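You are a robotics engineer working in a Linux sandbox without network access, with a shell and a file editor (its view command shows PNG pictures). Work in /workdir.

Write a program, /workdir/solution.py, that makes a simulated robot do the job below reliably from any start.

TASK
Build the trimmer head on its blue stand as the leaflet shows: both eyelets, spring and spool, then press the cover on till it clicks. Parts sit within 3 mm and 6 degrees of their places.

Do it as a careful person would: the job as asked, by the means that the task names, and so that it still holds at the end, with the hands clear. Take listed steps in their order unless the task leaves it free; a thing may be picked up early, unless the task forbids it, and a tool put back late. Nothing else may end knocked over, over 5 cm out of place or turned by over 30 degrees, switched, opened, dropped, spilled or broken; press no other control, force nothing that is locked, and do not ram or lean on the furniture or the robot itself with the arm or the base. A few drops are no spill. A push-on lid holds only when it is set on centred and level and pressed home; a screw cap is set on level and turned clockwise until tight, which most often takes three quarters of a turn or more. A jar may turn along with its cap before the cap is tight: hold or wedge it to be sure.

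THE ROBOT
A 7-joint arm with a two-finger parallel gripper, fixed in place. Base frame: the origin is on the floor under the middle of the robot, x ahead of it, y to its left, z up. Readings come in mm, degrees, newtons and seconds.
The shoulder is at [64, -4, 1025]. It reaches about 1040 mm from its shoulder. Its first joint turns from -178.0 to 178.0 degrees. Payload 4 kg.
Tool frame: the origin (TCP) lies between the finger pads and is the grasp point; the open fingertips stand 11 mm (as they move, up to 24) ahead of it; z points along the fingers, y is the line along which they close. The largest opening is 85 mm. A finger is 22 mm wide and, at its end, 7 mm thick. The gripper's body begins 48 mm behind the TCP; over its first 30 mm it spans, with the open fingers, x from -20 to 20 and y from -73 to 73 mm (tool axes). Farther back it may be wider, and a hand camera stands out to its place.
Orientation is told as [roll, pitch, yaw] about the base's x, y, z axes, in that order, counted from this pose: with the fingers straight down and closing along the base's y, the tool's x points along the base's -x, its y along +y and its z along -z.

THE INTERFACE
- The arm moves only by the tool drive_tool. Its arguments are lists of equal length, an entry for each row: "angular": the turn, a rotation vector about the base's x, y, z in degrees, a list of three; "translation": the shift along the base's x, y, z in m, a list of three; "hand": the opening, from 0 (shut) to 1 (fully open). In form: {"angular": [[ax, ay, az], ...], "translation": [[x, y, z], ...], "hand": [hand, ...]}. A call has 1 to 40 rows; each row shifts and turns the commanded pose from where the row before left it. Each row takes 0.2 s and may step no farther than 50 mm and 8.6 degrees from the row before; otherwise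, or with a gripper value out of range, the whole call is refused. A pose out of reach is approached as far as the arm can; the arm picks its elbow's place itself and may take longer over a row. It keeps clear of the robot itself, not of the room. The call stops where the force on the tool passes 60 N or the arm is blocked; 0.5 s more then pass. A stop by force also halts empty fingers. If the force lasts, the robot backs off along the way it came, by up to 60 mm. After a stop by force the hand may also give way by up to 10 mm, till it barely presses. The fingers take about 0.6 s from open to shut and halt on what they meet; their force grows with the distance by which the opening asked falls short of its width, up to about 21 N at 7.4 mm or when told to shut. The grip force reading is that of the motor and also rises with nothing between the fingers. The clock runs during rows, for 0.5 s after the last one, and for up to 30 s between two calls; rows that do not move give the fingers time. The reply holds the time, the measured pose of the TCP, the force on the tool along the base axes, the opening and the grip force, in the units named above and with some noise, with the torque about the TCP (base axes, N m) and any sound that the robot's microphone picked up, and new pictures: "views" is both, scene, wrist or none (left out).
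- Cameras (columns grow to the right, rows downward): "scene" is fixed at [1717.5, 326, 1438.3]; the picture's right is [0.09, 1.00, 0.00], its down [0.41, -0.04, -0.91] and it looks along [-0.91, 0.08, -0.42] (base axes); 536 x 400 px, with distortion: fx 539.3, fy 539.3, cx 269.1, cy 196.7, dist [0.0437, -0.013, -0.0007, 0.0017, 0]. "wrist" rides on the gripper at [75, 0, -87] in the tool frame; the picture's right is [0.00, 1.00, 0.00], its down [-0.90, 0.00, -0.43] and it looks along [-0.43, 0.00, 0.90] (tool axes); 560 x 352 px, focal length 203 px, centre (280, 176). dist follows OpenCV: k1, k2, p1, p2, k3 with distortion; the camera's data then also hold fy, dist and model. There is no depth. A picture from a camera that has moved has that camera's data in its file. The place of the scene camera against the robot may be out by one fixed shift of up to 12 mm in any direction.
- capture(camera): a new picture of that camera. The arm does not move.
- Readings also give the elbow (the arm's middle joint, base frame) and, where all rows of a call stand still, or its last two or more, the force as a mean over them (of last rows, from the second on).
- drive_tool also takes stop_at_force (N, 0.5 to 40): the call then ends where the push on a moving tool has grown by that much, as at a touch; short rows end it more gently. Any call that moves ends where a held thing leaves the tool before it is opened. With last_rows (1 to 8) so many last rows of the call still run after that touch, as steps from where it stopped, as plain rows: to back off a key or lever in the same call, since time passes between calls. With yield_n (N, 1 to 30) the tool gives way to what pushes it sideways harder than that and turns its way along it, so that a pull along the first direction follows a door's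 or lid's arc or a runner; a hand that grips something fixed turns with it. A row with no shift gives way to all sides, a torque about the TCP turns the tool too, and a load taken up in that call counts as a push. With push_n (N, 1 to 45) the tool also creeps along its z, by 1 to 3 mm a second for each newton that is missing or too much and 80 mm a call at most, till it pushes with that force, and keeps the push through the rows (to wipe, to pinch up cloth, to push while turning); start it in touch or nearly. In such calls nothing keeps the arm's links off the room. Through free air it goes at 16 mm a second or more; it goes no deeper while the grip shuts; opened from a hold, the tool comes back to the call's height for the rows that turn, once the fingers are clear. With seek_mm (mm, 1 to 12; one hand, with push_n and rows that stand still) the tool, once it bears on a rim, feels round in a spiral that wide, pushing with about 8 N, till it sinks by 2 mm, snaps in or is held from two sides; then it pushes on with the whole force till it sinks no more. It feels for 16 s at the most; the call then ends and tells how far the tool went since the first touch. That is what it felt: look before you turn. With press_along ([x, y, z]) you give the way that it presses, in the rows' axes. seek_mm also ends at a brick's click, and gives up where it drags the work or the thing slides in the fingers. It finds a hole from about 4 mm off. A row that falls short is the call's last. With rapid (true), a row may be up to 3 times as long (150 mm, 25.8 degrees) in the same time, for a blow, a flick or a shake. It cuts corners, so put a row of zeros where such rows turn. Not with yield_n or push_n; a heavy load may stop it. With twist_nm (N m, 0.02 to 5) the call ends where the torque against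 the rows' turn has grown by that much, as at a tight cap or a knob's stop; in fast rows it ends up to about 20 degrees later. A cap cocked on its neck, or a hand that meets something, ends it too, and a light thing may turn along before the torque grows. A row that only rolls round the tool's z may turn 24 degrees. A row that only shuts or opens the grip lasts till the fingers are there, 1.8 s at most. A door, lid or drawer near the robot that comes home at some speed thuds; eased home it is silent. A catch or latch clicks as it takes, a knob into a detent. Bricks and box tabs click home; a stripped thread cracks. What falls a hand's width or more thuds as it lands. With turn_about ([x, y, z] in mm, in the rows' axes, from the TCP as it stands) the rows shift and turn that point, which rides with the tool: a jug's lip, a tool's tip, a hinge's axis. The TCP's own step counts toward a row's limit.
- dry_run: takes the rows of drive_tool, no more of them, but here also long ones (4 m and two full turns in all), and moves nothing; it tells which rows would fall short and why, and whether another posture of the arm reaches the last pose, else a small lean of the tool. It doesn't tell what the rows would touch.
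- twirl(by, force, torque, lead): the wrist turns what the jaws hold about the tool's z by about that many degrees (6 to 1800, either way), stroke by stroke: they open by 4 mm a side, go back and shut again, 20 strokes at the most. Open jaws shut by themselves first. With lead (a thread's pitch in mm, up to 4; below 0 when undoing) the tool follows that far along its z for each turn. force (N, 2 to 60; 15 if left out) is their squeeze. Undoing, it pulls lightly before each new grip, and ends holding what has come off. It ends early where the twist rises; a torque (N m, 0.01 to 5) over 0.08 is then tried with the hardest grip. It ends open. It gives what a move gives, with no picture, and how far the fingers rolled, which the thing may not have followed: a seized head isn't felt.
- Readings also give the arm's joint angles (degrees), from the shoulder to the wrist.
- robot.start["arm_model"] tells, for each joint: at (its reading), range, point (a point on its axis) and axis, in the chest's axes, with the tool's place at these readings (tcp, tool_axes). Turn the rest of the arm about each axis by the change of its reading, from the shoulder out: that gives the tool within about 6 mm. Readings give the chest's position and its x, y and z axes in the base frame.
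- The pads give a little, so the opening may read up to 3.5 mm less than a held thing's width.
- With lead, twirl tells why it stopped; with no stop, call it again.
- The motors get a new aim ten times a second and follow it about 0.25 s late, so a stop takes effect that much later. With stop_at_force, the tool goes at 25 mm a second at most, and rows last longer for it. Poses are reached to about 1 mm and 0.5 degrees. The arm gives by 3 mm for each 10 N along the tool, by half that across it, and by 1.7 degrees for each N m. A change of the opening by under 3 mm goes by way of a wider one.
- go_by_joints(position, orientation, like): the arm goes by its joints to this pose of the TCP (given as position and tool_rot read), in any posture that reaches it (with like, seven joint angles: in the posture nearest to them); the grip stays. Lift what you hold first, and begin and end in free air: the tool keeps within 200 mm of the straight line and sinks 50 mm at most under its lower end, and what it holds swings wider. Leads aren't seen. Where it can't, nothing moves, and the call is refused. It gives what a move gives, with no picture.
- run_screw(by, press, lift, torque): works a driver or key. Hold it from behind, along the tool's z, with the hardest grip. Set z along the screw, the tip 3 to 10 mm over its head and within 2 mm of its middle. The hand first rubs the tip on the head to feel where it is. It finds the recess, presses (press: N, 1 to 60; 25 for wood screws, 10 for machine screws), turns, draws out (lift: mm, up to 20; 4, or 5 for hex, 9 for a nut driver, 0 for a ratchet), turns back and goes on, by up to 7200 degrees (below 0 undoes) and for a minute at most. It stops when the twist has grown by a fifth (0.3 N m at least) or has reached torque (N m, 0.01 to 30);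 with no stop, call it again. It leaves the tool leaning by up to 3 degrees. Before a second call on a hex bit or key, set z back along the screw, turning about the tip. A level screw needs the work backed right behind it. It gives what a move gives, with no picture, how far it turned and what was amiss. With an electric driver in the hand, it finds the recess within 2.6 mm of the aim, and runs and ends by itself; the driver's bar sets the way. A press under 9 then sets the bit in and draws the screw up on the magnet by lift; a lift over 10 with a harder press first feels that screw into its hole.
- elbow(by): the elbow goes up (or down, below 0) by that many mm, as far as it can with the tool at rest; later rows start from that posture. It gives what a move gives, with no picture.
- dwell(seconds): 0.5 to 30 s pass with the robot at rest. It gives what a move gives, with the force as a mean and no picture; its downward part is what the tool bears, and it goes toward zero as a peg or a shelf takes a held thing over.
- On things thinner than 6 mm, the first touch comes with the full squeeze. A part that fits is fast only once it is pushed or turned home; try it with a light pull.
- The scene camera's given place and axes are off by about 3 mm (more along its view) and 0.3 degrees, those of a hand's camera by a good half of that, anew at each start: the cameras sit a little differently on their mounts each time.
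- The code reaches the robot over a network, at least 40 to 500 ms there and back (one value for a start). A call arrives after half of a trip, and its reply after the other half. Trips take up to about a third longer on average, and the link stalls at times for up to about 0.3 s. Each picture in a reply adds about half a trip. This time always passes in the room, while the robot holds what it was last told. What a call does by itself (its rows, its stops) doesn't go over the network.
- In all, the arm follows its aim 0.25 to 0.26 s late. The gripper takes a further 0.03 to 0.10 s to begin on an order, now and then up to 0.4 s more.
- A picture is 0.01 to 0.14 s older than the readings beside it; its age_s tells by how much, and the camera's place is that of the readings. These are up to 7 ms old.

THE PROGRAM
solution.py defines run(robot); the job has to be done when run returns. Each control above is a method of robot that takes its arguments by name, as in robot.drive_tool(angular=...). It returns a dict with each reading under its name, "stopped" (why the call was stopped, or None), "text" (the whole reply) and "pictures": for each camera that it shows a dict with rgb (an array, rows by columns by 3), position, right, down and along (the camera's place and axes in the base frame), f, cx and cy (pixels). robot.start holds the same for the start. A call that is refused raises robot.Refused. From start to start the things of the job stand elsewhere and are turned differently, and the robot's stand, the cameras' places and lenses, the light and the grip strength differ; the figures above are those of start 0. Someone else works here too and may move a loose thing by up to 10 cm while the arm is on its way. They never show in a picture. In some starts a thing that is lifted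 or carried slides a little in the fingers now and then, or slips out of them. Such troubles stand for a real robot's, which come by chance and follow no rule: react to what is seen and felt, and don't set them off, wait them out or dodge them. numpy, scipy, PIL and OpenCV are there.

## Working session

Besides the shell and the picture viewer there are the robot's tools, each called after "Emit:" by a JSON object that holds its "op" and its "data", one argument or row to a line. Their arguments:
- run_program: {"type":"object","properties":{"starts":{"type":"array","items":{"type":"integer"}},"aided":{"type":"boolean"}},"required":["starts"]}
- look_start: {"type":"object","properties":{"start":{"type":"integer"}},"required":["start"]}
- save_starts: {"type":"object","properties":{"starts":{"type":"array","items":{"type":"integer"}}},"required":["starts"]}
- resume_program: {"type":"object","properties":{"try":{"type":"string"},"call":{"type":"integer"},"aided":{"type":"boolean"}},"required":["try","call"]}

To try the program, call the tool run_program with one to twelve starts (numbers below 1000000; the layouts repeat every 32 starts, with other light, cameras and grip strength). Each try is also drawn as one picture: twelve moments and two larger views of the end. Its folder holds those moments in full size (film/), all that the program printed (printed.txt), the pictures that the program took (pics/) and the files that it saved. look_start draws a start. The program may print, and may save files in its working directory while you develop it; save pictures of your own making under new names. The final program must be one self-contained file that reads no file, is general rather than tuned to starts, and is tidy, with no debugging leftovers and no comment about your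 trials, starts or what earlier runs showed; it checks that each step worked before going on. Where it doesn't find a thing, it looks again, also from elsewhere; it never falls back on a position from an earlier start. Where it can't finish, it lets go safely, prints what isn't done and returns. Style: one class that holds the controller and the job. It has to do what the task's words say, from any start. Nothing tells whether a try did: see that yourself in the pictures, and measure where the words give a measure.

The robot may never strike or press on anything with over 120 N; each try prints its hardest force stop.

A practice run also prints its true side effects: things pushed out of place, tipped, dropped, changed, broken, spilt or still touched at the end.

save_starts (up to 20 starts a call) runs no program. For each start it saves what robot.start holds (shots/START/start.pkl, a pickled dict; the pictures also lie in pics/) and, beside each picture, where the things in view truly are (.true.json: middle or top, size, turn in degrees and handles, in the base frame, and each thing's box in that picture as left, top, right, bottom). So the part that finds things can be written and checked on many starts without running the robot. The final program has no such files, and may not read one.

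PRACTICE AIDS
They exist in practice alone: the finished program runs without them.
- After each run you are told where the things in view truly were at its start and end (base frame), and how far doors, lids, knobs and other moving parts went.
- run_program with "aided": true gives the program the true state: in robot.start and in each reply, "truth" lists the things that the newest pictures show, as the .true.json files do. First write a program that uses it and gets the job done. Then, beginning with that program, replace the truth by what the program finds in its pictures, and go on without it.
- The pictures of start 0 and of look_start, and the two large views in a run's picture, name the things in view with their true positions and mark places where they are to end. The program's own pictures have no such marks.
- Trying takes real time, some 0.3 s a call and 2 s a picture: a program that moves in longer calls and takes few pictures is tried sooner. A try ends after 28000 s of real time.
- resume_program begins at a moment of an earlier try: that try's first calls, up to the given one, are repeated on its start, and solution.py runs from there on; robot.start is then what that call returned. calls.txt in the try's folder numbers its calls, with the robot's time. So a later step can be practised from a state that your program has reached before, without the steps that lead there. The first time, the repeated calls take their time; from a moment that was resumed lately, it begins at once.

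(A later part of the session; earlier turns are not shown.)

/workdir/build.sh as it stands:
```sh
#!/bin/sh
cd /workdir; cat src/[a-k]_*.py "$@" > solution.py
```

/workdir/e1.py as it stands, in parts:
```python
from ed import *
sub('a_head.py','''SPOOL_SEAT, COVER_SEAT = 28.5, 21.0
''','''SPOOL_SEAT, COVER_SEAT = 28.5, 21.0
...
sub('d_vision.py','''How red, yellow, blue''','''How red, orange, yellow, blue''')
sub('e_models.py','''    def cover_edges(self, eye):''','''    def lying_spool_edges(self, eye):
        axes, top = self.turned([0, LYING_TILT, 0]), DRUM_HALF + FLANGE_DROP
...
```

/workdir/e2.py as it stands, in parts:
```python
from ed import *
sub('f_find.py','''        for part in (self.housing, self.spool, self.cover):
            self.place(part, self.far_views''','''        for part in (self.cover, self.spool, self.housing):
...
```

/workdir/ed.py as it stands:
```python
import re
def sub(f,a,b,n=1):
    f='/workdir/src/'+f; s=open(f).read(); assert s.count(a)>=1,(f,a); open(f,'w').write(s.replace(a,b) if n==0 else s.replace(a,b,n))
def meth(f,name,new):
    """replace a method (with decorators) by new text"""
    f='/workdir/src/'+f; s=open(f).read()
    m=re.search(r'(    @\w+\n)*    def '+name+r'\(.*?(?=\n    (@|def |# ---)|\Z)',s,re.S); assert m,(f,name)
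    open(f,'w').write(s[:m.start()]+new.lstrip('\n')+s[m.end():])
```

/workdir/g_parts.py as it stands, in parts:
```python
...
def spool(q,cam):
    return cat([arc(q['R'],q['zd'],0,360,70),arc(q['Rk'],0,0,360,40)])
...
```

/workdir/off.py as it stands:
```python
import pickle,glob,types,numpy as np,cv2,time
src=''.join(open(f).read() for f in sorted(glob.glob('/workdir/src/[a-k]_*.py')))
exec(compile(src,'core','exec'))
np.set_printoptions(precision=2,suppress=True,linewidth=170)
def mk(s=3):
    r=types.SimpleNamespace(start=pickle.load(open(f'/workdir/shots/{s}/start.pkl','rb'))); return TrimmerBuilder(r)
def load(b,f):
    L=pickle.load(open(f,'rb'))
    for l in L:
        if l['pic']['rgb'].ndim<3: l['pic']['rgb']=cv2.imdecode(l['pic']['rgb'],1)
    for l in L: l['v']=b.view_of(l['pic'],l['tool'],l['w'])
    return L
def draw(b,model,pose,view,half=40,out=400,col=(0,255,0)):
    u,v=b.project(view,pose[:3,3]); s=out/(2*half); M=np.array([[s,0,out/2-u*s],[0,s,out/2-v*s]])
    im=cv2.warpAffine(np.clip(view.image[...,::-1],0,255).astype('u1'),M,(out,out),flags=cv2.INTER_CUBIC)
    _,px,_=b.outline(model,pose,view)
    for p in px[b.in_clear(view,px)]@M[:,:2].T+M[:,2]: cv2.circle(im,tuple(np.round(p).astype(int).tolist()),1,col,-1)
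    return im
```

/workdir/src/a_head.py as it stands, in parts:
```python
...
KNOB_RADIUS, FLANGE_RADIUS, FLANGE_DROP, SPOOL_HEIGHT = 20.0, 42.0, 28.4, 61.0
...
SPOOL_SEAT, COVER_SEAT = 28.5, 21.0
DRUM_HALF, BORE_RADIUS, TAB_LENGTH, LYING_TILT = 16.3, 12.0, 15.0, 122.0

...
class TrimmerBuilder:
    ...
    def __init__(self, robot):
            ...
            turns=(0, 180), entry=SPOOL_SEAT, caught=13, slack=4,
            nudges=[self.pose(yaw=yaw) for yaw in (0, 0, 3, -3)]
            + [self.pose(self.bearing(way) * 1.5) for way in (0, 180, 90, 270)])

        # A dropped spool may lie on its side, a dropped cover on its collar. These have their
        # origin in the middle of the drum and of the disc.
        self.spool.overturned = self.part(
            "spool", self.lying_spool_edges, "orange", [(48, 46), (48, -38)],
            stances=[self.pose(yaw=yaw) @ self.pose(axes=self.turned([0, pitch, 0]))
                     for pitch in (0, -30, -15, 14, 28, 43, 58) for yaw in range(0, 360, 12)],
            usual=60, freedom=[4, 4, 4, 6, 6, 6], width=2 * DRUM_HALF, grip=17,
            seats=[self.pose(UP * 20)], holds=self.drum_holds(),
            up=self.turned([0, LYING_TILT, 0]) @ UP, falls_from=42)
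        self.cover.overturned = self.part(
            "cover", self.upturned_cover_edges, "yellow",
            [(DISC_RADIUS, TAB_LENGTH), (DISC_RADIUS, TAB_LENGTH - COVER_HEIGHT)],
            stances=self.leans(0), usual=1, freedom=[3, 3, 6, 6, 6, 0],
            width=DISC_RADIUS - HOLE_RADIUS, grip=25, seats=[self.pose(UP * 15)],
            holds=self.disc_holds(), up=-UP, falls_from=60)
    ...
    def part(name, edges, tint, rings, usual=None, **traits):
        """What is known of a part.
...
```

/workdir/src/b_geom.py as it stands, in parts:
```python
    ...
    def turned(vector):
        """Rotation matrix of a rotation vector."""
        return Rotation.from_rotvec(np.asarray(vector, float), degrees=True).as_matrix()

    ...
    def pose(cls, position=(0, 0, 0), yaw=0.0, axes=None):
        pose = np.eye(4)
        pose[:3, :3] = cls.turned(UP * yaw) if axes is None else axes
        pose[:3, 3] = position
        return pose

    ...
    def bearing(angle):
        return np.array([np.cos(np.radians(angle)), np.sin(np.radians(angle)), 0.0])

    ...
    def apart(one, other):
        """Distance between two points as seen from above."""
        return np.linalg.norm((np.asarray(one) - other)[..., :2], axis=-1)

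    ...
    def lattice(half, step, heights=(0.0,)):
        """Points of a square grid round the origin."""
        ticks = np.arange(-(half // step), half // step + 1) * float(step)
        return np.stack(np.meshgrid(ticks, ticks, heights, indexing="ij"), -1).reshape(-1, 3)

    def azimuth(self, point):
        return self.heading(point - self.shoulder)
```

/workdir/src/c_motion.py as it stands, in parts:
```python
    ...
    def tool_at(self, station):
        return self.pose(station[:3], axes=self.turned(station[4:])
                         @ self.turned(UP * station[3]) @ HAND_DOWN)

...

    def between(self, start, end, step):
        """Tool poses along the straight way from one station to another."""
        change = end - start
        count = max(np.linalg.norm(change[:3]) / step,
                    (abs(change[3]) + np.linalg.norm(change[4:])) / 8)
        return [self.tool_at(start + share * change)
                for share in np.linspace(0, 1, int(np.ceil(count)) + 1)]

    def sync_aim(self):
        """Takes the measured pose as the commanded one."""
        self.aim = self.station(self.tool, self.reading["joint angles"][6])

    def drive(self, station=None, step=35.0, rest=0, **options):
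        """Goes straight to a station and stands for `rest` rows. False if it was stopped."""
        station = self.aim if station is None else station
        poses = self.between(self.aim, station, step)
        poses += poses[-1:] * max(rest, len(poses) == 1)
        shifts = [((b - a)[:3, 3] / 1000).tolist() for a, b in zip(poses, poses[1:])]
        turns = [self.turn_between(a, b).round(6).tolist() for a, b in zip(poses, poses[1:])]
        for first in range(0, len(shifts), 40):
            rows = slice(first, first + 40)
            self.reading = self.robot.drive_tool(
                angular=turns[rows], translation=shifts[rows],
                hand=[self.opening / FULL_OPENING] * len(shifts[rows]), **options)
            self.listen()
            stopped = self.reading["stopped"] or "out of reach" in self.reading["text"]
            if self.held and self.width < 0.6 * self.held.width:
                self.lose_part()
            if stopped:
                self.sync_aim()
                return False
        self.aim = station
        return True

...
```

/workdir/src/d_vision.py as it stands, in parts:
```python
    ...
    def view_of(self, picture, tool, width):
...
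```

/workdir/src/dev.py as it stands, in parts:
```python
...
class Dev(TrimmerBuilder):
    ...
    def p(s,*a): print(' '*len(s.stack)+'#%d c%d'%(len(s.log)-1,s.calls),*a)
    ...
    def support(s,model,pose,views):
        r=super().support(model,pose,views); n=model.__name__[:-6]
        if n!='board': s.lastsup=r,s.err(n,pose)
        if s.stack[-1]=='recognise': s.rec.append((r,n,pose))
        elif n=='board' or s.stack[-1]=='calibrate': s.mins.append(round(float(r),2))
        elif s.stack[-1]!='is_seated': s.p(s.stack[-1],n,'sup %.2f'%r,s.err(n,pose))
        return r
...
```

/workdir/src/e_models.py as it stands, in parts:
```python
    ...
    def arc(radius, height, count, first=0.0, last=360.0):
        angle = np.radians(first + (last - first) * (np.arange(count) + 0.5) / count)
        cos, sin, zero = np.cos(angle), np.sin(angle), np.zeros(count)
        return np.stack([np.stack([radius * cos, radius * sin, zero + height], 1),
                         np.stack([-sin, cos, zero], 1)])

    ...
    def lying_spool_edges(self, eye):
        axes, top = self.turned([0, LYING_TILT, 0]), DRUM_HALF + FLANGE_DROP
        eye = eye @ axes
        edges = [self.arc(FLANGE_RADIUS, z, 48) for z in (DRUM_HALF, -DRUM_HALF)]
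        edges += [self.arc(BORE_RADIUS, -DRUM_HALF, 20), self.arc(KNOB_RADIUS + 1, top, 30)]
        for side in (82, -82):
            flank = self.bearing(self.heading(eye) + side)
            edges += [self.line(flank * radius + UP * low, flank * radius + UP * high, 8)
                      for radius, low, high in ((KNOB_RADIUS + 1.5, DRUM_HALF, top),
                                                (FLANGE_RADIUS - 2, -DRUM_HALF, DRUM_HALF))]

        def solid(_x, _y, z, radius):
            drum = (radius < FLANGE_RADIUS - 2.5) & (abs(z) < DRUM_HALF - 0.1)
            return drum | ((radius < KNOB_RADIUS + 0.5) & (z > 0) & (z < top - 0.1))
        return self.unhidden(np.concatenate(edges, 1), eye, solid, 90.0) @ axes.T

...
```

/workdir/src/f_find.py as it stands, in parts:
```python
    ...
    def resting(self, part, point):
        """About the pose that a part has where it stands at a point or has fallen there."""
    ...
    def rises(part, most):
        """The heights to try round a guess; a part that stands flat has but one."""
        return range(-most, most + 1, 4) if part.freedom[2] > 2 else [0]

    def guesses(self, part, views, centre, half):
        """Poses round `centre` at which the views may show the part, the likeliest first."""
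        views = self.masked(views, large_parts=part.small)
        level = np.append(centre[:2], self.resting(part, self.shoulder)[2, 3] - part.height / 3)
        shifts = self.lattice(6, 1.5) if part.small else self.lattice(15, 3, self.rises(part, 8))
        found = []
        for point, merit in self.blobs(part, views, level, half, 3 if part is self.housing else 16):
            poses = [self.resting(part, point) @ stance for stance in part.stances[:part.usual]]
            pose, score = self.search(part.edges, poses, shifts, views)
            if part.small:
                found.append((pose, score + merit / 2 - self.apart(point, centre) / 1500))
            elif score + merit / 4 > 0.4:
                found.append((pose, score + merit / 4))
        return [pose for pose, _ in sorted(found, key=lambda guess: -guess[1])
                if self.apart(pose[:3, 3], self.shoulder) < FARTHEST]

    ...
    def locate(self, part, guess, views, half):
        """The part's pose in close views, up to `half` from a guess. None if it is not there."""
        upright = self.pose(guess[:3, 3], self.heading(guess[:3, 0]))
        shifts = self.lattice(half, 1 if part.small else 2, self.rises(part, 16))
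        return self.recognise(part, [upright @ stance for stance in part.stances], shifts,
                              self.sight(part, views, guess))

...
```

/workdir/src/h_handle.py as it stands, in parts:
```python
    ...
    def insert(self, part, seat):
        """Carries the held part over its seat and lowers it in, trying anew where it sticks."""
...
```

View /workdir/v/a.png

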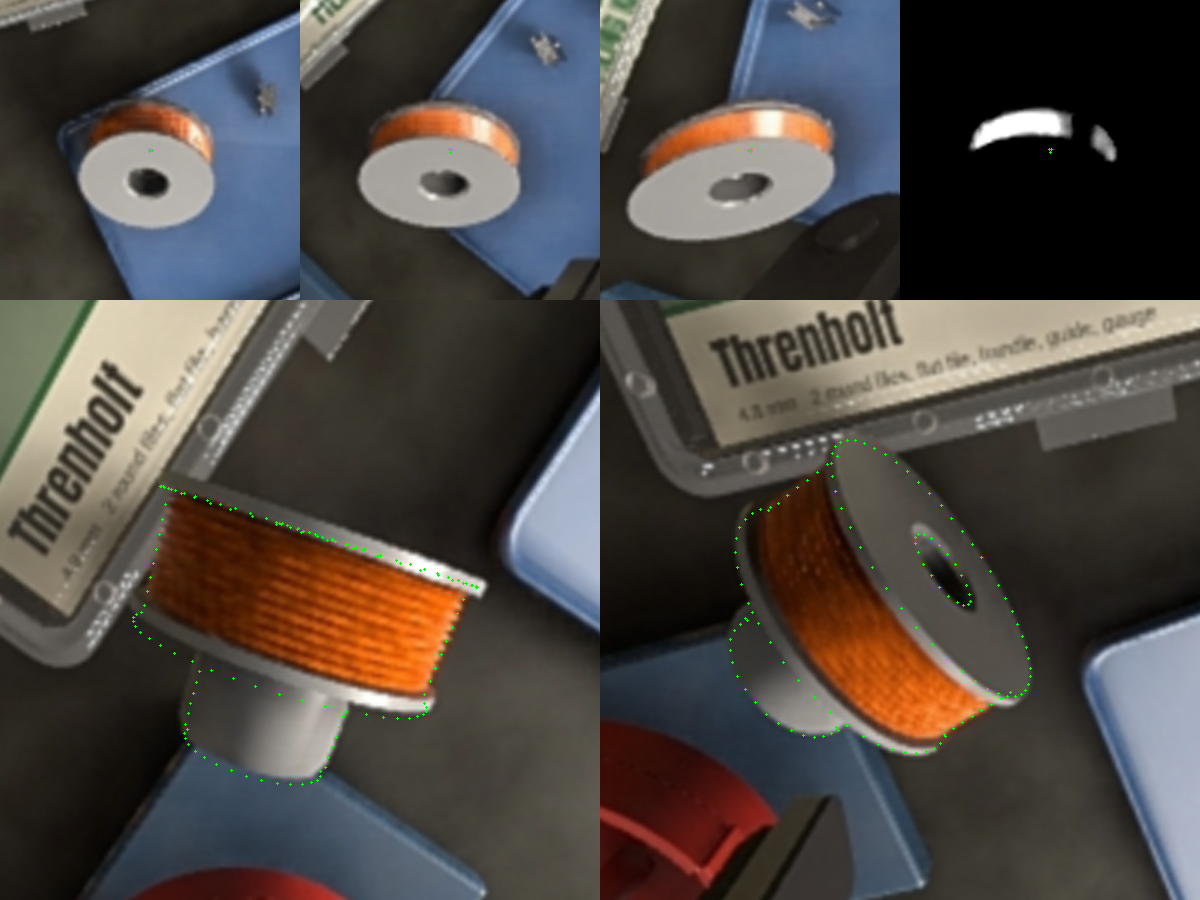

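```bash
cd /workdir && cat > /tmp/p.py <<'E'
import sys; sys.path.insert(0,'/workdir')
from ed import *
sub('e_models.py',"""        edges = [self.arc(FLANGE_RADIUS, z, 48) for z in (DRUM_HALF, -DRUM_HALF)]
""","""        edges = [self.arc(FLANGE_RADIUS, side * z, 40)
                 for side in (1, -1) for z in (DRUM_HALF, DRUM_HALF - FLANGE_THICKNESS)]
""")
sub('e_models.py',"""            drum = (radius < FLANGE_RADIUS - 2.5) & (abs(z) < DRUM_HALF - 0.1)
""","""            wound = abs(z) < DRUM_HALF - FLANGE_THICKNESS + 0.1
            drum = (radius < FLANGE_RADIUS - 0.2 - 2.3 * wound) & (abs(z) < DRUM_HALF - 0.1)
""")
sub('a_head.py',"DRUM_HALF, BORE_RADIUS, TAB_LENGTH, LYING_TILT = 16.3, 12.0, 15.0, 122.0","DRUM_HALF, FLANGE_THICKNESS, BORE_RADIUS, TAB_LENGTH, LYING_TILT = 16.3, 3.0, 12.0, 15.0, 122.0")
sub('a_head.py','''            stances=[self.pose(yaw=yaw) @ self.pose(axes=self.turned([0, pitch, 0]))
                     for pitch in (0, -30, -15, 14, 28, 43, 58) for yaw in range(0, 360, 12)],
            usual=60,''','''            stances=[self.pose(yaw=yaw) @ self.pose(axes=self.turned([0, tilt - LYING_TILT, 0]))
                     for tilt in (180, 125, 92, 108, 138, 152, 166)
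                     for yaw in range(0, 360, 12 if tilt < 180 else 360)],
            usual=61,''')
sub('f_find.py',"""        shifts = self.lattice(6, 1.5) if part.small else self.lattice(15, 3, self.rises(part, 8))
""","""        stray = 27 if part is self.spool.overturned else 15
        shifts = self.lattice(6, 1.5) if part.small else self.lattice(stray, 3, self.rises(part, 8))
""")
meth('c_motion.py','between','''
    def between(self, start, end, step):
        """Tool poses on the way from one station to another, which bends round the shoulder."""
        change = end - start
        count = max(np.linalg.norm(change[:3]) / step,
                    (abs(change[3]) + np.linalg.norm(change[4:])) / 8)
        ends = np.array([np.r_[self.azimuth(station[:3]), self.apart(station[:3], self.shoulder),
                               station[2:]] for station in (start, end)])
        stations = np.linspace(*ends, int(np.ceil(count)) + 1)
        for station in stations:
            station[:2] = (self.shoulder + self.bearing(station[0]) * station[1])[:2]
        return [self.tool_at(station) for station in stations]
''')
sub('c_motion.py','"""Goes straight to a station and','"""Goes to a station and')
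E
python /tmp/p.py;  awk 'length>100' src/[a-k]_*.py; cat > t.py <<'E'
from off import *
for r,s,n in (('032',8,1),('032',8,2),('032',12,0),('029',10,0),('028',1,0),('028',6,0),('029',2,0),('032',6,0)):
    b=mk(s); L=pickle.load(open(f'runs/{r}_start{s}/log.pkl','rb')); F=b.spool.overturned
    view=lambda i: b.view_of({**L[i]['pic'],'rgb':cv2.imdecode(L[i]['pic']['rgb'],1)},L[i]['tool'],L[i]['w'])
    idx=[i for i,l in enumerate(L) if l['name'].endswith('survey')]; G=[]
    for g in np.split(idx,np.flatnonzero(np.diff(idx)>1)+1):
        T=[t for i in g for t in L[i]['truth'] if 'spool' in t['name']]
        if T and T[-1]['tilt']>60 and not any(np.linalg.norm(np.array(T[-1]['centre'])-x[1]['centre'])<3 for x in G): G.append((g,T[-1]))
    g,T=G[n]; c=np.array(T['centre']); l=L[g[-1]]
    b.bench=l['bench']; b.board=l['board']; b.camera_fix=l['fix']; b.housing.pose=l['poses']['housing']
    t0=time.time(); P=b.guesses(F,[view(i) for i in g],b.housing.pose[:3,3]+[130,-100,0],450)
    print(r,s,T['tilt'],[(p[:3,3]-c).round() for p in P[:4]],'%.0fs'%(time.time()-t0))
    I=[i for i in range(g[-1],len(L)) if L[i]['name'].endswith('inspect') and np.linalg.norm(L[i]['pic']['position'][:2]-c[:2])<90 and any(np.linalg.norm(t['centre']-c)<3 for t in L[i]['truth'] if 'spool' in t['name'])][:2]
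    if I:
        V=[view(i) for i in I]; p=b.locate(F,b.resting(F,c),V,16)
        if p is not None:
            up=p[:3,:3]@F.up; print('   ',p[:3,3]+up*14.2-c,round(b.tilt(up)),'%.2f'%b.support(F.edges,p,V))
E
python t.py
```

```text
032 8 90 [array([15., -9.,  3.]), array([ 186., -387.,   -9.])] 92s
    [ 2.51 -0.76 -2.16] 90 0.63
032 8 128 [array([-10.,  -5.,  11.]), array([ 159., -256.,   -5.])] 82s
    [-0.59  0.39 -0.1 ] 128 0.72
032 12 180 [array([-1., -1., 17.]), array([-2., -1., 17.]), array([  61., -213.,    1.])] 79s
029 10 124 [array([-9., 11.,  8.]), array([  27., -103.,   -8.])] 48s
    [-2.37  0.29 -1.9 ] 124 0.67
028 1 121 [array([-9.,  8.,  8.])] 14s
    [-1.09 -0.65 -1.22] 122 0.58
028 6 180 [array([ 1., -3., 13.]), array([85., 30., -3.])] 48s
    [ 0.09 -0.73  1.01] 179 0.90
029 2 180 [array([ 1., -1., 13.]), array([ 1.,  0., 13.])] 24s
    [-1.67 -0.55  0.75] 178 0.88
032 6 128 [array([10., -3., 11.]), array([151., -84.,  -5.])] 33s
    [ 0.7  -2.11 -5.71] 132 0.80
```

```bash
cd /workdir && rm -rf old/src6 && cp -r src old/src6 && grep -n "bends round" src/c_motion.py && ./build.sh src/dev.py && python -c "import ast;ast.parse(open('solution.py').read())" && wc -l solution.py
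```

```text
29:        """Tool poses on the way from one station to another, which bends round the shoulder."""
1634 solution.py
```

Emit:
{"op": "run_program", "data": {
  "starts": [256,259,261,263,267,268,270,271],
  "aided": true
}}

```text
start 256: the program ran to its end; ended at 466 s after 288 calls; force stops 0; side effects: none; picture: runs/033_start256/film.png
truly, at the start (base frame, mm): trimmer head stand middle [473.0, 510.0, 846.0], turned 156.0 degrees; line eyelet middle [637.0, 244.0, 813.0], turned -2.0 degrees; line eyelet middle [673.0, 123.0, 809.0], turned 154.0 degrees; feed spring middle [863.0, 156.0, 811.0], turned -70.0 degrees; line spool middle [626.0, 367.0, 835.0], turned 135.0 degrees; head cover middle [724.0, 300.0, 821.0], turned 131.0 degrees
truly, at the end (base frame, mm): trimmer head stand middle [473.0, 510.0, 846.0], turned 156.0 degrees; line eyelet middle [425.0, 531.0, 873.0], turned 156.0 degrees; line spool middle [473.0, 510.0, 881.0], turned 157.0 degrees; head cover middle [473.0, 510.0, 885.0], turned 156.0 degrees; trimmer head leaflet middle [199.0, 727.0, 933.0], turned -46.0 degrees; file handle middle [714.0, 557.0, 814.0], turned -48.0 degrees; filing kit lid middle [728.0, 512.0, 826.0], turned to -0.0 degrees (shut 0.0, open 120.0); filing kit pack middle [728.0, 512.0, 808.0], turned -47.0 degrees; round file middle [765.0, 536.0, 812.0], turned 133.0 degrees; round file middle [770.0, 541.0, 812.0], turned 133.0 degrees; flat file middle [780.0, 542.0, 817.0], turned -47.0 degrees; tuning screwdriver middle [390.0, 857.0, 803.0], turned -50.0 degrees; depth gauge middle [767.0, 464.0, 805.0], turned -45.0 degrees; left guide roller middle [780.0, 492.0, 809.0], turned to -36000.0 degrees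 (shut -36000.0, open 36000.0); blue head parts tray middle [675.0, 273.0, 810.0], turned -45.0 degrees; roller guide middle [789.0, 482.0, 808.0], turned -47.0 degrees
truly, parts that move: filing kit lid turns from 0 (shut) to 120 (open) degrees: -0 at the start, -0 to -0 on the way, -0 at the end; left guide roller turns from -36000 (shut) to 36000 (open) degrees: -36000 at the start, -36000 to -36000 on the way, -36000 at the end; right guide roller turns from -36000 (shut) to 36000 (open) degrees: -36000 at the start, -36000 to -36000 on the way, -36000 at the end
 done 5 calls 287 pics 54 real 831 j3 42 F 2

start 259: the program ran to its end; ended at 547 s after 293 calls; force stops 0; side effects: none; picture: runs/033_start259/film.png
truly, at the start (base frame, mm): trimmer head stand middle [525.0, 367.0, 846.0], turned 140.0 degrees; line eyelet middle [896.0, 126.0, 809.0], turned -55.0 degrees; line eyelet middle [689.0, 329.0, 809.0], turned -79.0 degrees; feed spring middle [560.0, 191.0, 815.0], turned -136.0 degrees; line spool middle [701.0, 215.0, 835.0], turned 44.0 degrees; head cover middle [750.0, 29.0, 821.0], turned -112.0 degrees; trimmer head leaflet middle [252.0, 603.0, 933.0], turned -45.0 degrees
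truly, at the end (base frame, mm): trimmer head stand middle [525.0, 367.0, 846.0], turned 140.0 degrees; line eyelet middle [486.0, 400.0, 873.0], turned -40.0 degrees; line eyelet middle [564.0, 333.0, 873.0], turned -40.0 degrees; line spool middle [525.0, 366.0, 881.0], turned 64.0 degrees; head cover middle [525.0, 367.0, 885.0], turned -40.0 degrees; filing kit lid middle [763.0, 406.0, 826.0], turned to -0.0 degrees (shut 0.0, open 120.0); file handle middle [749.0, 451.0, 814.0], turned -48.0 degrees; filing kit pack middle [764.0, 406.0, 808.0], turned -47.0 degrees; round file middle [800.0, 430.0, 812.0], turned 133.0 degrees; depth gauge middle [802.0, 358.0, 805.0], turned -45.0 degrees; round file middle [806.0, 435.0, 812.0], turned 133.0 degrees; flat file middle [815.0, 436.0, 817.0], turned -47.0 degrees; left guide roller middle [815.0, 386.0, 809.0], turned to -36000.0 degrees (shut -36000.0, open 36000.0); roller guide middle [825.0, 376.0, 808.0], turned -47.0 degrees; right guide roller middle [834.0, 365.0, 809.0], turned to -36000.0 degrees (shut -36000.0, open 36000.0); blue head parts tray middle [702.0, 153.0, 810.0], turned -44.0 degrees
truly, parts that move: filing kit lid turns from 0 (shut) to 120 (open) degrees: -0 at the start, -0 to -0 on the way, -0 at the end; left guide roller turns from -36000 (shut) to 36000 (open) degrees: -36000 at the start, -36000 to -36000 on the way, -36000 at the end; right guide roller turns from -36000 (shut) to 36000 (open) degrees: -36000 at the start, -36000 to -36000 on the way, -36000 at the end
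 done 5 calls 293 pics 59 real 924 j3 37 F 3

start 261: the program ran to its end; ended at 604 s after 333 calls; force stops 0; side effects: none; picture: runs/033_start261/film.png
truly, at the start (base frame, mm): trimmer head stand middle [561.0, 306.0, 846.0], turned 138.0 degrees; line eyelet middle [703.0, 256.0, 809.0], turned -141.0 degrees; line eyelet middle [617.0, 207.0, 809.0], turned -173.0 degrees; feed spring middle [921.0, 48.0, 811.0], turned -66.0 degrees; line spool middle [722.0, 115.0, 835.0], turned -77.0 degrees; head cover middle [815.0, -6.0, 823.0], turned -35.0 degrees; trimmer head leaflet middle [301.0, 525.0, 933.0], turned -42.0 degrees; tuning screwdriver middle [461.0, 644.0, 803.0], turned -50.0 degrees
truly, at the end (base frame, mm): trimmer head stand middle [561.0, 306.0, 846.0], turned 138.0 degrees; line eyelet middle [600.0, 272.0, 873.0], turned 138.0 degrees; line spool middle [561.0, 306.0, 881.0], turned -58.0 degrees; head cover middle [561.0, 306.0, 885.0], turned -42.0 degrees; filing kit lid middle [799.0, 300.0, 826.0], turned to -0.0 degrees (shut 0.0, open 120.0); file handle middle [785.0, 345.0, 814.0], turned -48.0 degrees; filing kit pack middle [800.0, 300.0, 808.0], turned -47.0 degrees; depth gauge middle [839.0, 252.0, 805.0], turned -45.0 degrees; round file middle [836.0, 324.0, 812.0], turned 133.0 degrees; blue head parts tray middle [737.0, 56.0, 810.0], turned -45.0 degrees; round file middle [842.0, 329.0, 812.0], turned 133.0 degrees; flat file middle [852.0, 330.0, 817.0], turned -47.0 degrees; left guide roller middle [852.0, 280.0, 809.0], turned to -36000.0 degrees (shut -36000.0, open 36000.0); roller guide middle [861.0, 270.0, 808.0], turned -47.0 degrees; right guide roller middle [871.0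, 259.0, 809.0], turned to -36000.0 degrees (shut -36000.0, open 36000.0); flange nut middle [909.0, 131.0, 804.0], turned -45.0 degrees
truly, parts that move: filing kit lid turns from 0 (shut) to 120 (open) degrees: -0 at the start, -0 to -0 on the way, -0 at the end; left guide roller turns from -36000 (shut) to 36000 (open) degrees: -36000 at the start, -36000 to -36000 on the way, -36000 at the end; right guide roller turns from -36000 (shut) to 36000 (open) degrees: -36000 at the start, -36000 to -36000 on the way, -36000 at the end
Setback: the eyelet is no longer where it was. done 5 calls 332 pics 74 real 999 j3 61 F 3

start 263: the program ran to its end; ended at 469 s after 240 calls; force stops 0; side effects: none; picture: runs/033_start263/film.png
truly, at the start (base frame, mm): trimmer head stand middle [555.0, 319.0, 846.0], turned 132.0 degrees; line eyelet middle [442.0, 279.0, 809.0], turned 174.0 degrees; line eyelet middle [496.0, 154.0, 809.0], turned -154.0 degrees; feed spring middle [747.0, -24.0, 815.0], turned 56.0 degrees; line spool middle [713.0, 152.0, 835.0], turned 138.0 degrees; head cover middle [821.0, 64.0, 823.0], turned -153.0 degrees; trimmer head leaflet middle [279.0, 498.0, 933.0], turned -44.0 degrees; tuning screwdriver middle [425.0, 680.0, 803.0], turned -50.0 degrees
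truly, at the end (base frame, mm): trimmer head stand middle [555.0, 319.0, 846.0], turned 132.0 degrees; line eyelet middle [520.0, 357.0, 873.0], turned -47.0 degrees; line spool middle [555.0, 319.0, 881.0], turned 151.0 degrees; head cover middle [555.0, 319.0, 885.0], turned 133.0 degrees; filing kit lid middle [763.0, 335.0, 826.0], turned to -0.0 degrees (shut 0.0, open 120.0); file handle middle [749.0, 380.0, 814.0], turned -48.0 degrees; filing kit pack middle [764.0, 335.0, 808.0], turned -48.0 degrees; round file middle [800.0, 359.0, 812.0], turned 133.0 degrees; round file middle [806.0, 364.0, 812.0], turned 132.0 degrees; flat file middle [816.0, 365.0, 817.0], turned -48.0 degrees; depth gauge middle [803.0, 287.0, 805.0], turned -45.0 degrees; left guide roller middle [816.0, 315.0, 809.0], turned to -36000.0 degrees (shut -36000.0, open 36000.0); roller guide middle [825.0, 305.0, 808.0], turned -48.0 degrees; right guide roller middle [834.0, 294.0, 809.0], turned to -36000.0 degrees (shut -36000.0, open 36000.0); blue head parts tray middle [713.0, 99.0, 810.0], turned -49.0 degrees; flange nut middle [873.0, 166.0, 804.0], turned -45.0 degrees
truly, parts that move: filing kit lid turns from 0 (shut) to 120 (open) degrees: -0 at the start, -0 to -0 on the way, -0 at the end; left guide roller turns from -36000 (shut) to 36000 (open) degrees: -36000 at the start, -36000 to -36000 on the way, -36000 at the end; right guide roller turns from -36000 (shut) to 36000 (open) degrees: -36000 at the start, -36000 to -36000 on the way, -36000 at the end
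 done 5 calls 240 pics 52 real 792 j3 56 F 3

start 267: the program ran to its end; ended at 756 s after 429 calls; force stops 0; side effects: none; picture: runs/033_start267/film.png
truly, at the start (base frame, mm): trimmer head stand middle [530.0, 426.0, 846.0], turned -127.0 degrees; line eyelet middle [561.0, 247.0, 809.0], turned 24.0 degrees; line eyelet middle [652.0, 339.0, 809.0], turned -62.0 degrees; feed spring middle [616.0, 317.0, 811.0], turned 45.0 degrees; line spool middle [731.0, 218.0, 835.0], turned -134.0 degrees; head cover middle [807.0, 118.0, 823.0], turned -26.0 degrees; trimmer head leaflet middle [292.0, 644.0, 933.0], turned -47.0 degrees
truly, at the end (base frame, mm): trimmer head stand middle [530.0, 426.0, 846.0], turned -127.0 degrees; line eyelet middle [561.0, 467.0, 873.0], turned -127.0 degrees; line spool middle [529.0, 425.0, 881.0], turned -109.0 degrees; head cover middle [530.0, 426.0, 885.0], turned 53.0 degrees; filing kit lid middle [799.0, 441.0, 826.0], turned to -0.0 degrees (shut 0.0, open 120.0); file handle middle [785.0, 486.0, 814.0], turned -48.0 degrees; filing kit pack middle [799.0, 441.0, 808.0], turned -48.0 degrees; round file middle [836.0, 465.0, 812.0], turned 133.0 degrees; round file middle [841.0, 470.0, 812.0], turned 132.0 degrees; depth gauge middle [838.0, 393.0, 805.0], turned -45.0 degrees; flat file middle [851.0, 471.0, 817.0], turned -48.0 degrees; left guide roller middle [851.0, 421.0, 809.0], turned to -36000.0 degrees (shut -36000.0, open 36000.0); blue head parts tray middle [746.0, 199.0, 810.0], turned -45.0 degrees; roller guide middle [860.0, 411.0, 808.0], turned -48.0 degrees; right guide roller middle [870.0, 400.0, 809.0], turned to -36000.0 degrees (shut -36000.0, open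 36000.0); trimmer head leaflet middle [292.0, 644.0, 933.0], turned -47.0 degrees
truly, parts that move: filing kit lid turns from 0 (shut) to 120 (open) degrees: -0 at the start, -0 to -0 on the way, -0 at the end; left guide roller turns from -36000 (shut) to 36000 (open) degrees: -36000 at the start, -36000 to -36000 on the way, -36000 at the end; right guide roller turns from -36000 (shut) to 36000 (open) degrees: -36000 at the start, -36000 to -36000 on the way, -36000 at the end
Setback: the spool slipped out of the fingers. Setback: the cover slipped out of the fingers. Setback: the cover slipped out of the fingers. done 5 calls 429 pics 99 real 1249 j3 59 F 4

start 268: the program ran to its end; ended at 604 s after 369 calls; force stops 0; side effects: none; picture: runs/033_start268/film.png
truly, at the start (base frame, mm): trimmer head stand middle [456.0, 377.0, 846.0], turned -44.0 degrees; line eyelet middle [601.0, 317.0, 813.0], turned -31.0 degrees; line eyelet middle [828.0, 220.0, 809.0], turned 121.0 degrees; feed spring middle [666.0, 90.0, 815.0], turned -29.0 degrees; line spool middle [640.0, 259.0, 835.0], turned 127.0 degrees; head cover middle [731.0, 151.0, 824.0], turned -46.0 degrees
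truly, at the end (base frame, mm): trimmer head stand middle [517.0, 417.0, 846.0], turned -44.0 degrees; line eyelet middle [555.0, 380.0, 873.0], turned -44.0 degrees; line spool middle [517.0, 417.0, 881.0], turned 146.0 degrees; head cover middle [517.0, 417.0, 885.0], turned -44.0 degrees; file handle middle [714.0, 486.0, 814.0], turned -48.0 degrees; filing kit lid middle [728.0, 441.0, 826.0], turned to -0.0 degrees (shut 0.0, open 120.0); filing kit pack middle [728.0, 442.0, 808.0], turned -47.0 degrees; trimmer head leaflet middle [257.0, 642.0, 933.0], turned -42.0 degrees; round file middle [765.0, 465.0, 812.0], turned 133.0 degrees; round file middle [770.0, 471.0, 812.0], turned 133.0 degrees; flat file middle [780.0, 472.0, 817.0], turned -47.0 degrees; depth gauge middle [767.0, 393.0, 805.0], turned -45.0 degrees; roller guide middle [789.0, 411.0, 808.0], turned -47.0 degrees; blue head parts tray middle [660.0, 193.0, 810.0], turned -46.0 degrees
truly, parts that move: filing kit lid turns from 0 (shut) to 120 (open) degrees: -0 at the start, -0 to -0 on the way, -0 at the end; left guide roller turns from -36000 (shut) to 36000 (open) degrees: -36000 at the start, -36000 to -36000 on the way, -36000 at the end; right guide roller turns from -36000 (shut) to 36000 (open) degrees: -36000 at the start, -36000 to -36000 on the way, -36000 at the end
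 done 5 calls 368 pics 65 real 1066 j3 42 F 3

start 270: the program ran to its end; ended at 549 s after 270 calls; force stops 0; side effects: none; picture: runs/033_start270/film.png
truly, at the start (base frame, mm): trimmer head stand middle [510.0, 237.0, 846.0], turned -38.0 degrees; line eyelet middle [662.0, 218.0, 809.0], turned 101.0 degrees; line eyelet middle [599.0, -23.0, 809.0], turned 74.0 degrees; feed spring middle [623.0, 187.0, 811.0], turned -95.0 degrees; line spool middle [710.0, 84.0, 835.0], turned 83.0 degrees; head cover middle [860.0, 42.0, 820.0], turned -44.0 degrees; trimmer head leaflet middle [238.0, 507.0, 933.0], turned -39.0 degrees; filing kit lid middle [763.0, 264.0, 826.0], turned to -0.0 degrees (shut 0.0, open 120.0); file handle middle [749.0, 309.0, 814.0], turned -48.0 degrees; blue head parts tray middle [721.0, 25.0, 810.0], turned -45.0 degrees
truly, at the end (base frame, mm): trimmer head stand middle [510.0, 237.0, 846.0], turned -38.0 degrees; line eyelet middle [551.0, 205.0, 873.0], turned 142.0 degrees; line spool middle [510.0, 238.0, 881.0], turned 105.0 degrees; head cover middle [510.0, 237.0, 885.0], turned -38.0 degrees; filing kit lid middle [763.0, 264.0, 826.0], turned to -0.0 degrees (shut 0.0, open 120.0); file handle middle [749.0, 309.0, 814.0], turned -48.0 degrees; blue head parts tray middle [721.0, 25.0, 810.0], turned -45.0 degrees; filing kit pack middle [764.0, 265.0, 808.0], turned -47.0 degrees; depth gauge middle [803.0, 216.0, 805.0], turned -45.0 degrees; round file middle [800.0, 289.0, 812.0], turned 133.0 degrees; left guide roller middle [815.0, 244.0, 809.0], turned to -36000.0 degrees (shut -36000.0, open 36000.0); round file middle [806.0, 294.0, 812.0], turned 133.0 degrees;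 flat file middle [816.0, 295.0, 817.0], turned -47.0 degrees; roller guide middle [825.0, 234.0, 808.0], turned -47.0 degrees; right guide roller middle [834.0, 224.0, 809.0], turned to -36000.0 degrees (shut -36000.0, open 36000.0); flange nut middle [873.0, 96.0, 804.0], turned -45.0 degrees
truly, parts that move: filing kit lid turns from 0 (shut) to 120 (open) degrees: -0 at the start, -0 to -0 on the way, -0 at the end; left guide roller turns from -36000 (shut) to 36000 (open) degrees: -36000 at the start, -36000 to -36000 on the way, -36000 at the end; right guide roller turns from -36000 (shut) to 36000 (open) degrees: -36000 at the start, -36000 to -36000 on the way, -36000 at the end
 done 5 calls 269 pics 52 real 942 j3 36 F 4

start 271: the program ran to its end; ended at 570 s after 280 calls; force stops 0; side effects: none; picture: runs/033_start271/film.png
truly, at the start (base frame, mm): trimmer head stand middle [312.0, 529.0, 846.0], turned 28.0 degrees; line eyelet middle [459.0, 217.0, 813.0], turned 34.0 degrees; line eyelet middle [636.0, 337.0, 809.0], turned 101.0 degrees; feed spring middle [413.0, 472.0, 811.0], turned -126.0 degrees; line spool middle [458.0, 361.0, 835.0], turned -49.0 degrees; head cover middle [581.0, 190.0, 821.0], turned -123.0 degrees; blue head parts tray middle [493.0, 283.0, 810.0], turned -49.0 degrees
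truly, at the end (base frame, mm): trimmer head stand middle [312.0, 529.0, 846.0], turned 28.0 degrees; line eyelet middle [358.0, 554.0, 873.0], turned -152.0 degrees; line eyelet middle [266.0, 504.0, 873.0], turned -152.0 degrees; line spool middle [312.0, 529.0, 881.0], turned -46.0 degrees; head cover middle [312.0, 529.0, 885.0], turned -153.0 degrees; file handle middle [537.0, 592.0, 814.0], turned -48.0 degrees; filing kit lid middle [551.0, 547.0, 826.0], turned to -0.0 degrees (shut 0.0, open 120.0); filing kit pack middle [552.0, 547.0, 808.0], turned -48.0 degrees; round file middle [588.0, 571.0, 812.0], turned 133.0 degrees; round file middle [594.0, 576.0, 812.0], turned 132.0 degrees; flat file middle [604.0, 577.0, 817.0], turned -48.0 degrees; depth gauge middle [590.0, 499.0, 805.0], turned -45.0 degrees; trimmer head leaflet middle [33.0, 788.0, 933.0], turned -42.0 degrees; roller guide middle [613.0, 517.0, 808.0], turned -48.0 degrees; blue head parts tray middle [493.0, 283.0, 810.0], turned -49.0 degrees
truly, parts that move: filing kit lid turns from 0 (shut) to 120 (open) degrees: -0 at the start, -0 to -0 on the way, -0 at the end; right guide roller turns from -36000 (shut) to 36000 (open) degrees: -36000 at the start, -36000 to -36000 on the way, -36000 at the end; left guide roller turns from -36000 (shut) to 36000 (open) degrees: -36000 at the start, -36000 to -36000 on the way, -36000 at the end
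 done 5 calls 280 pics 52 real 1004 j3 45 F 4
```

```bash
cd /workdir && ls && wc -l src/*.py && cat build.sh && cat src/run.py && awk 'length>100 {print FILENAME": "FNR}' src/[a-k]_*.py
```

```text
base.py
build.sh
ds.pkl
e1.py
e2.py
e3.py
ed.py
g_house.py
g_parts.py
geo.py
ins.py
lay.pkl
lay.py
mkds.py
mont.py
mv.py
o1
o2
off.py
old
pics
runs
sb.sh
shots
sl.py
solution.py
sp.pkl
src
start0
t.py
t1.py
t10.py
t11.py
t2.py
t3.py
t4.py
t5.py
t6.py
t7.py
t8.py
t9.py
tr.sh
v
  133 src/a_head.py
   68 src/b_geom.py
  118 src/c_motion.py
  188 src/d_vision.py
   98 src/dev.py
  109 src/e_models.py
   74 src/exp1.py
   22 src/exp2.py
   25 src/exp3.py
   24 src/exp4.py
   14 src/exp5.py
    9 src/exp6.py
   21 src/exp7.py
   14 src/exp8.py
  311 src/f_find.py
  129 src/g_plan.py
  368 src/h_handle.py
  112 src/i_job.py
    4 src/run.py
 1841 total
#!/bin/sh
cd /workdir; cat src/[a-k]_*.py "$@" > solution.py


def run(robot):
    TrimmerBuilder(robot).build()
```

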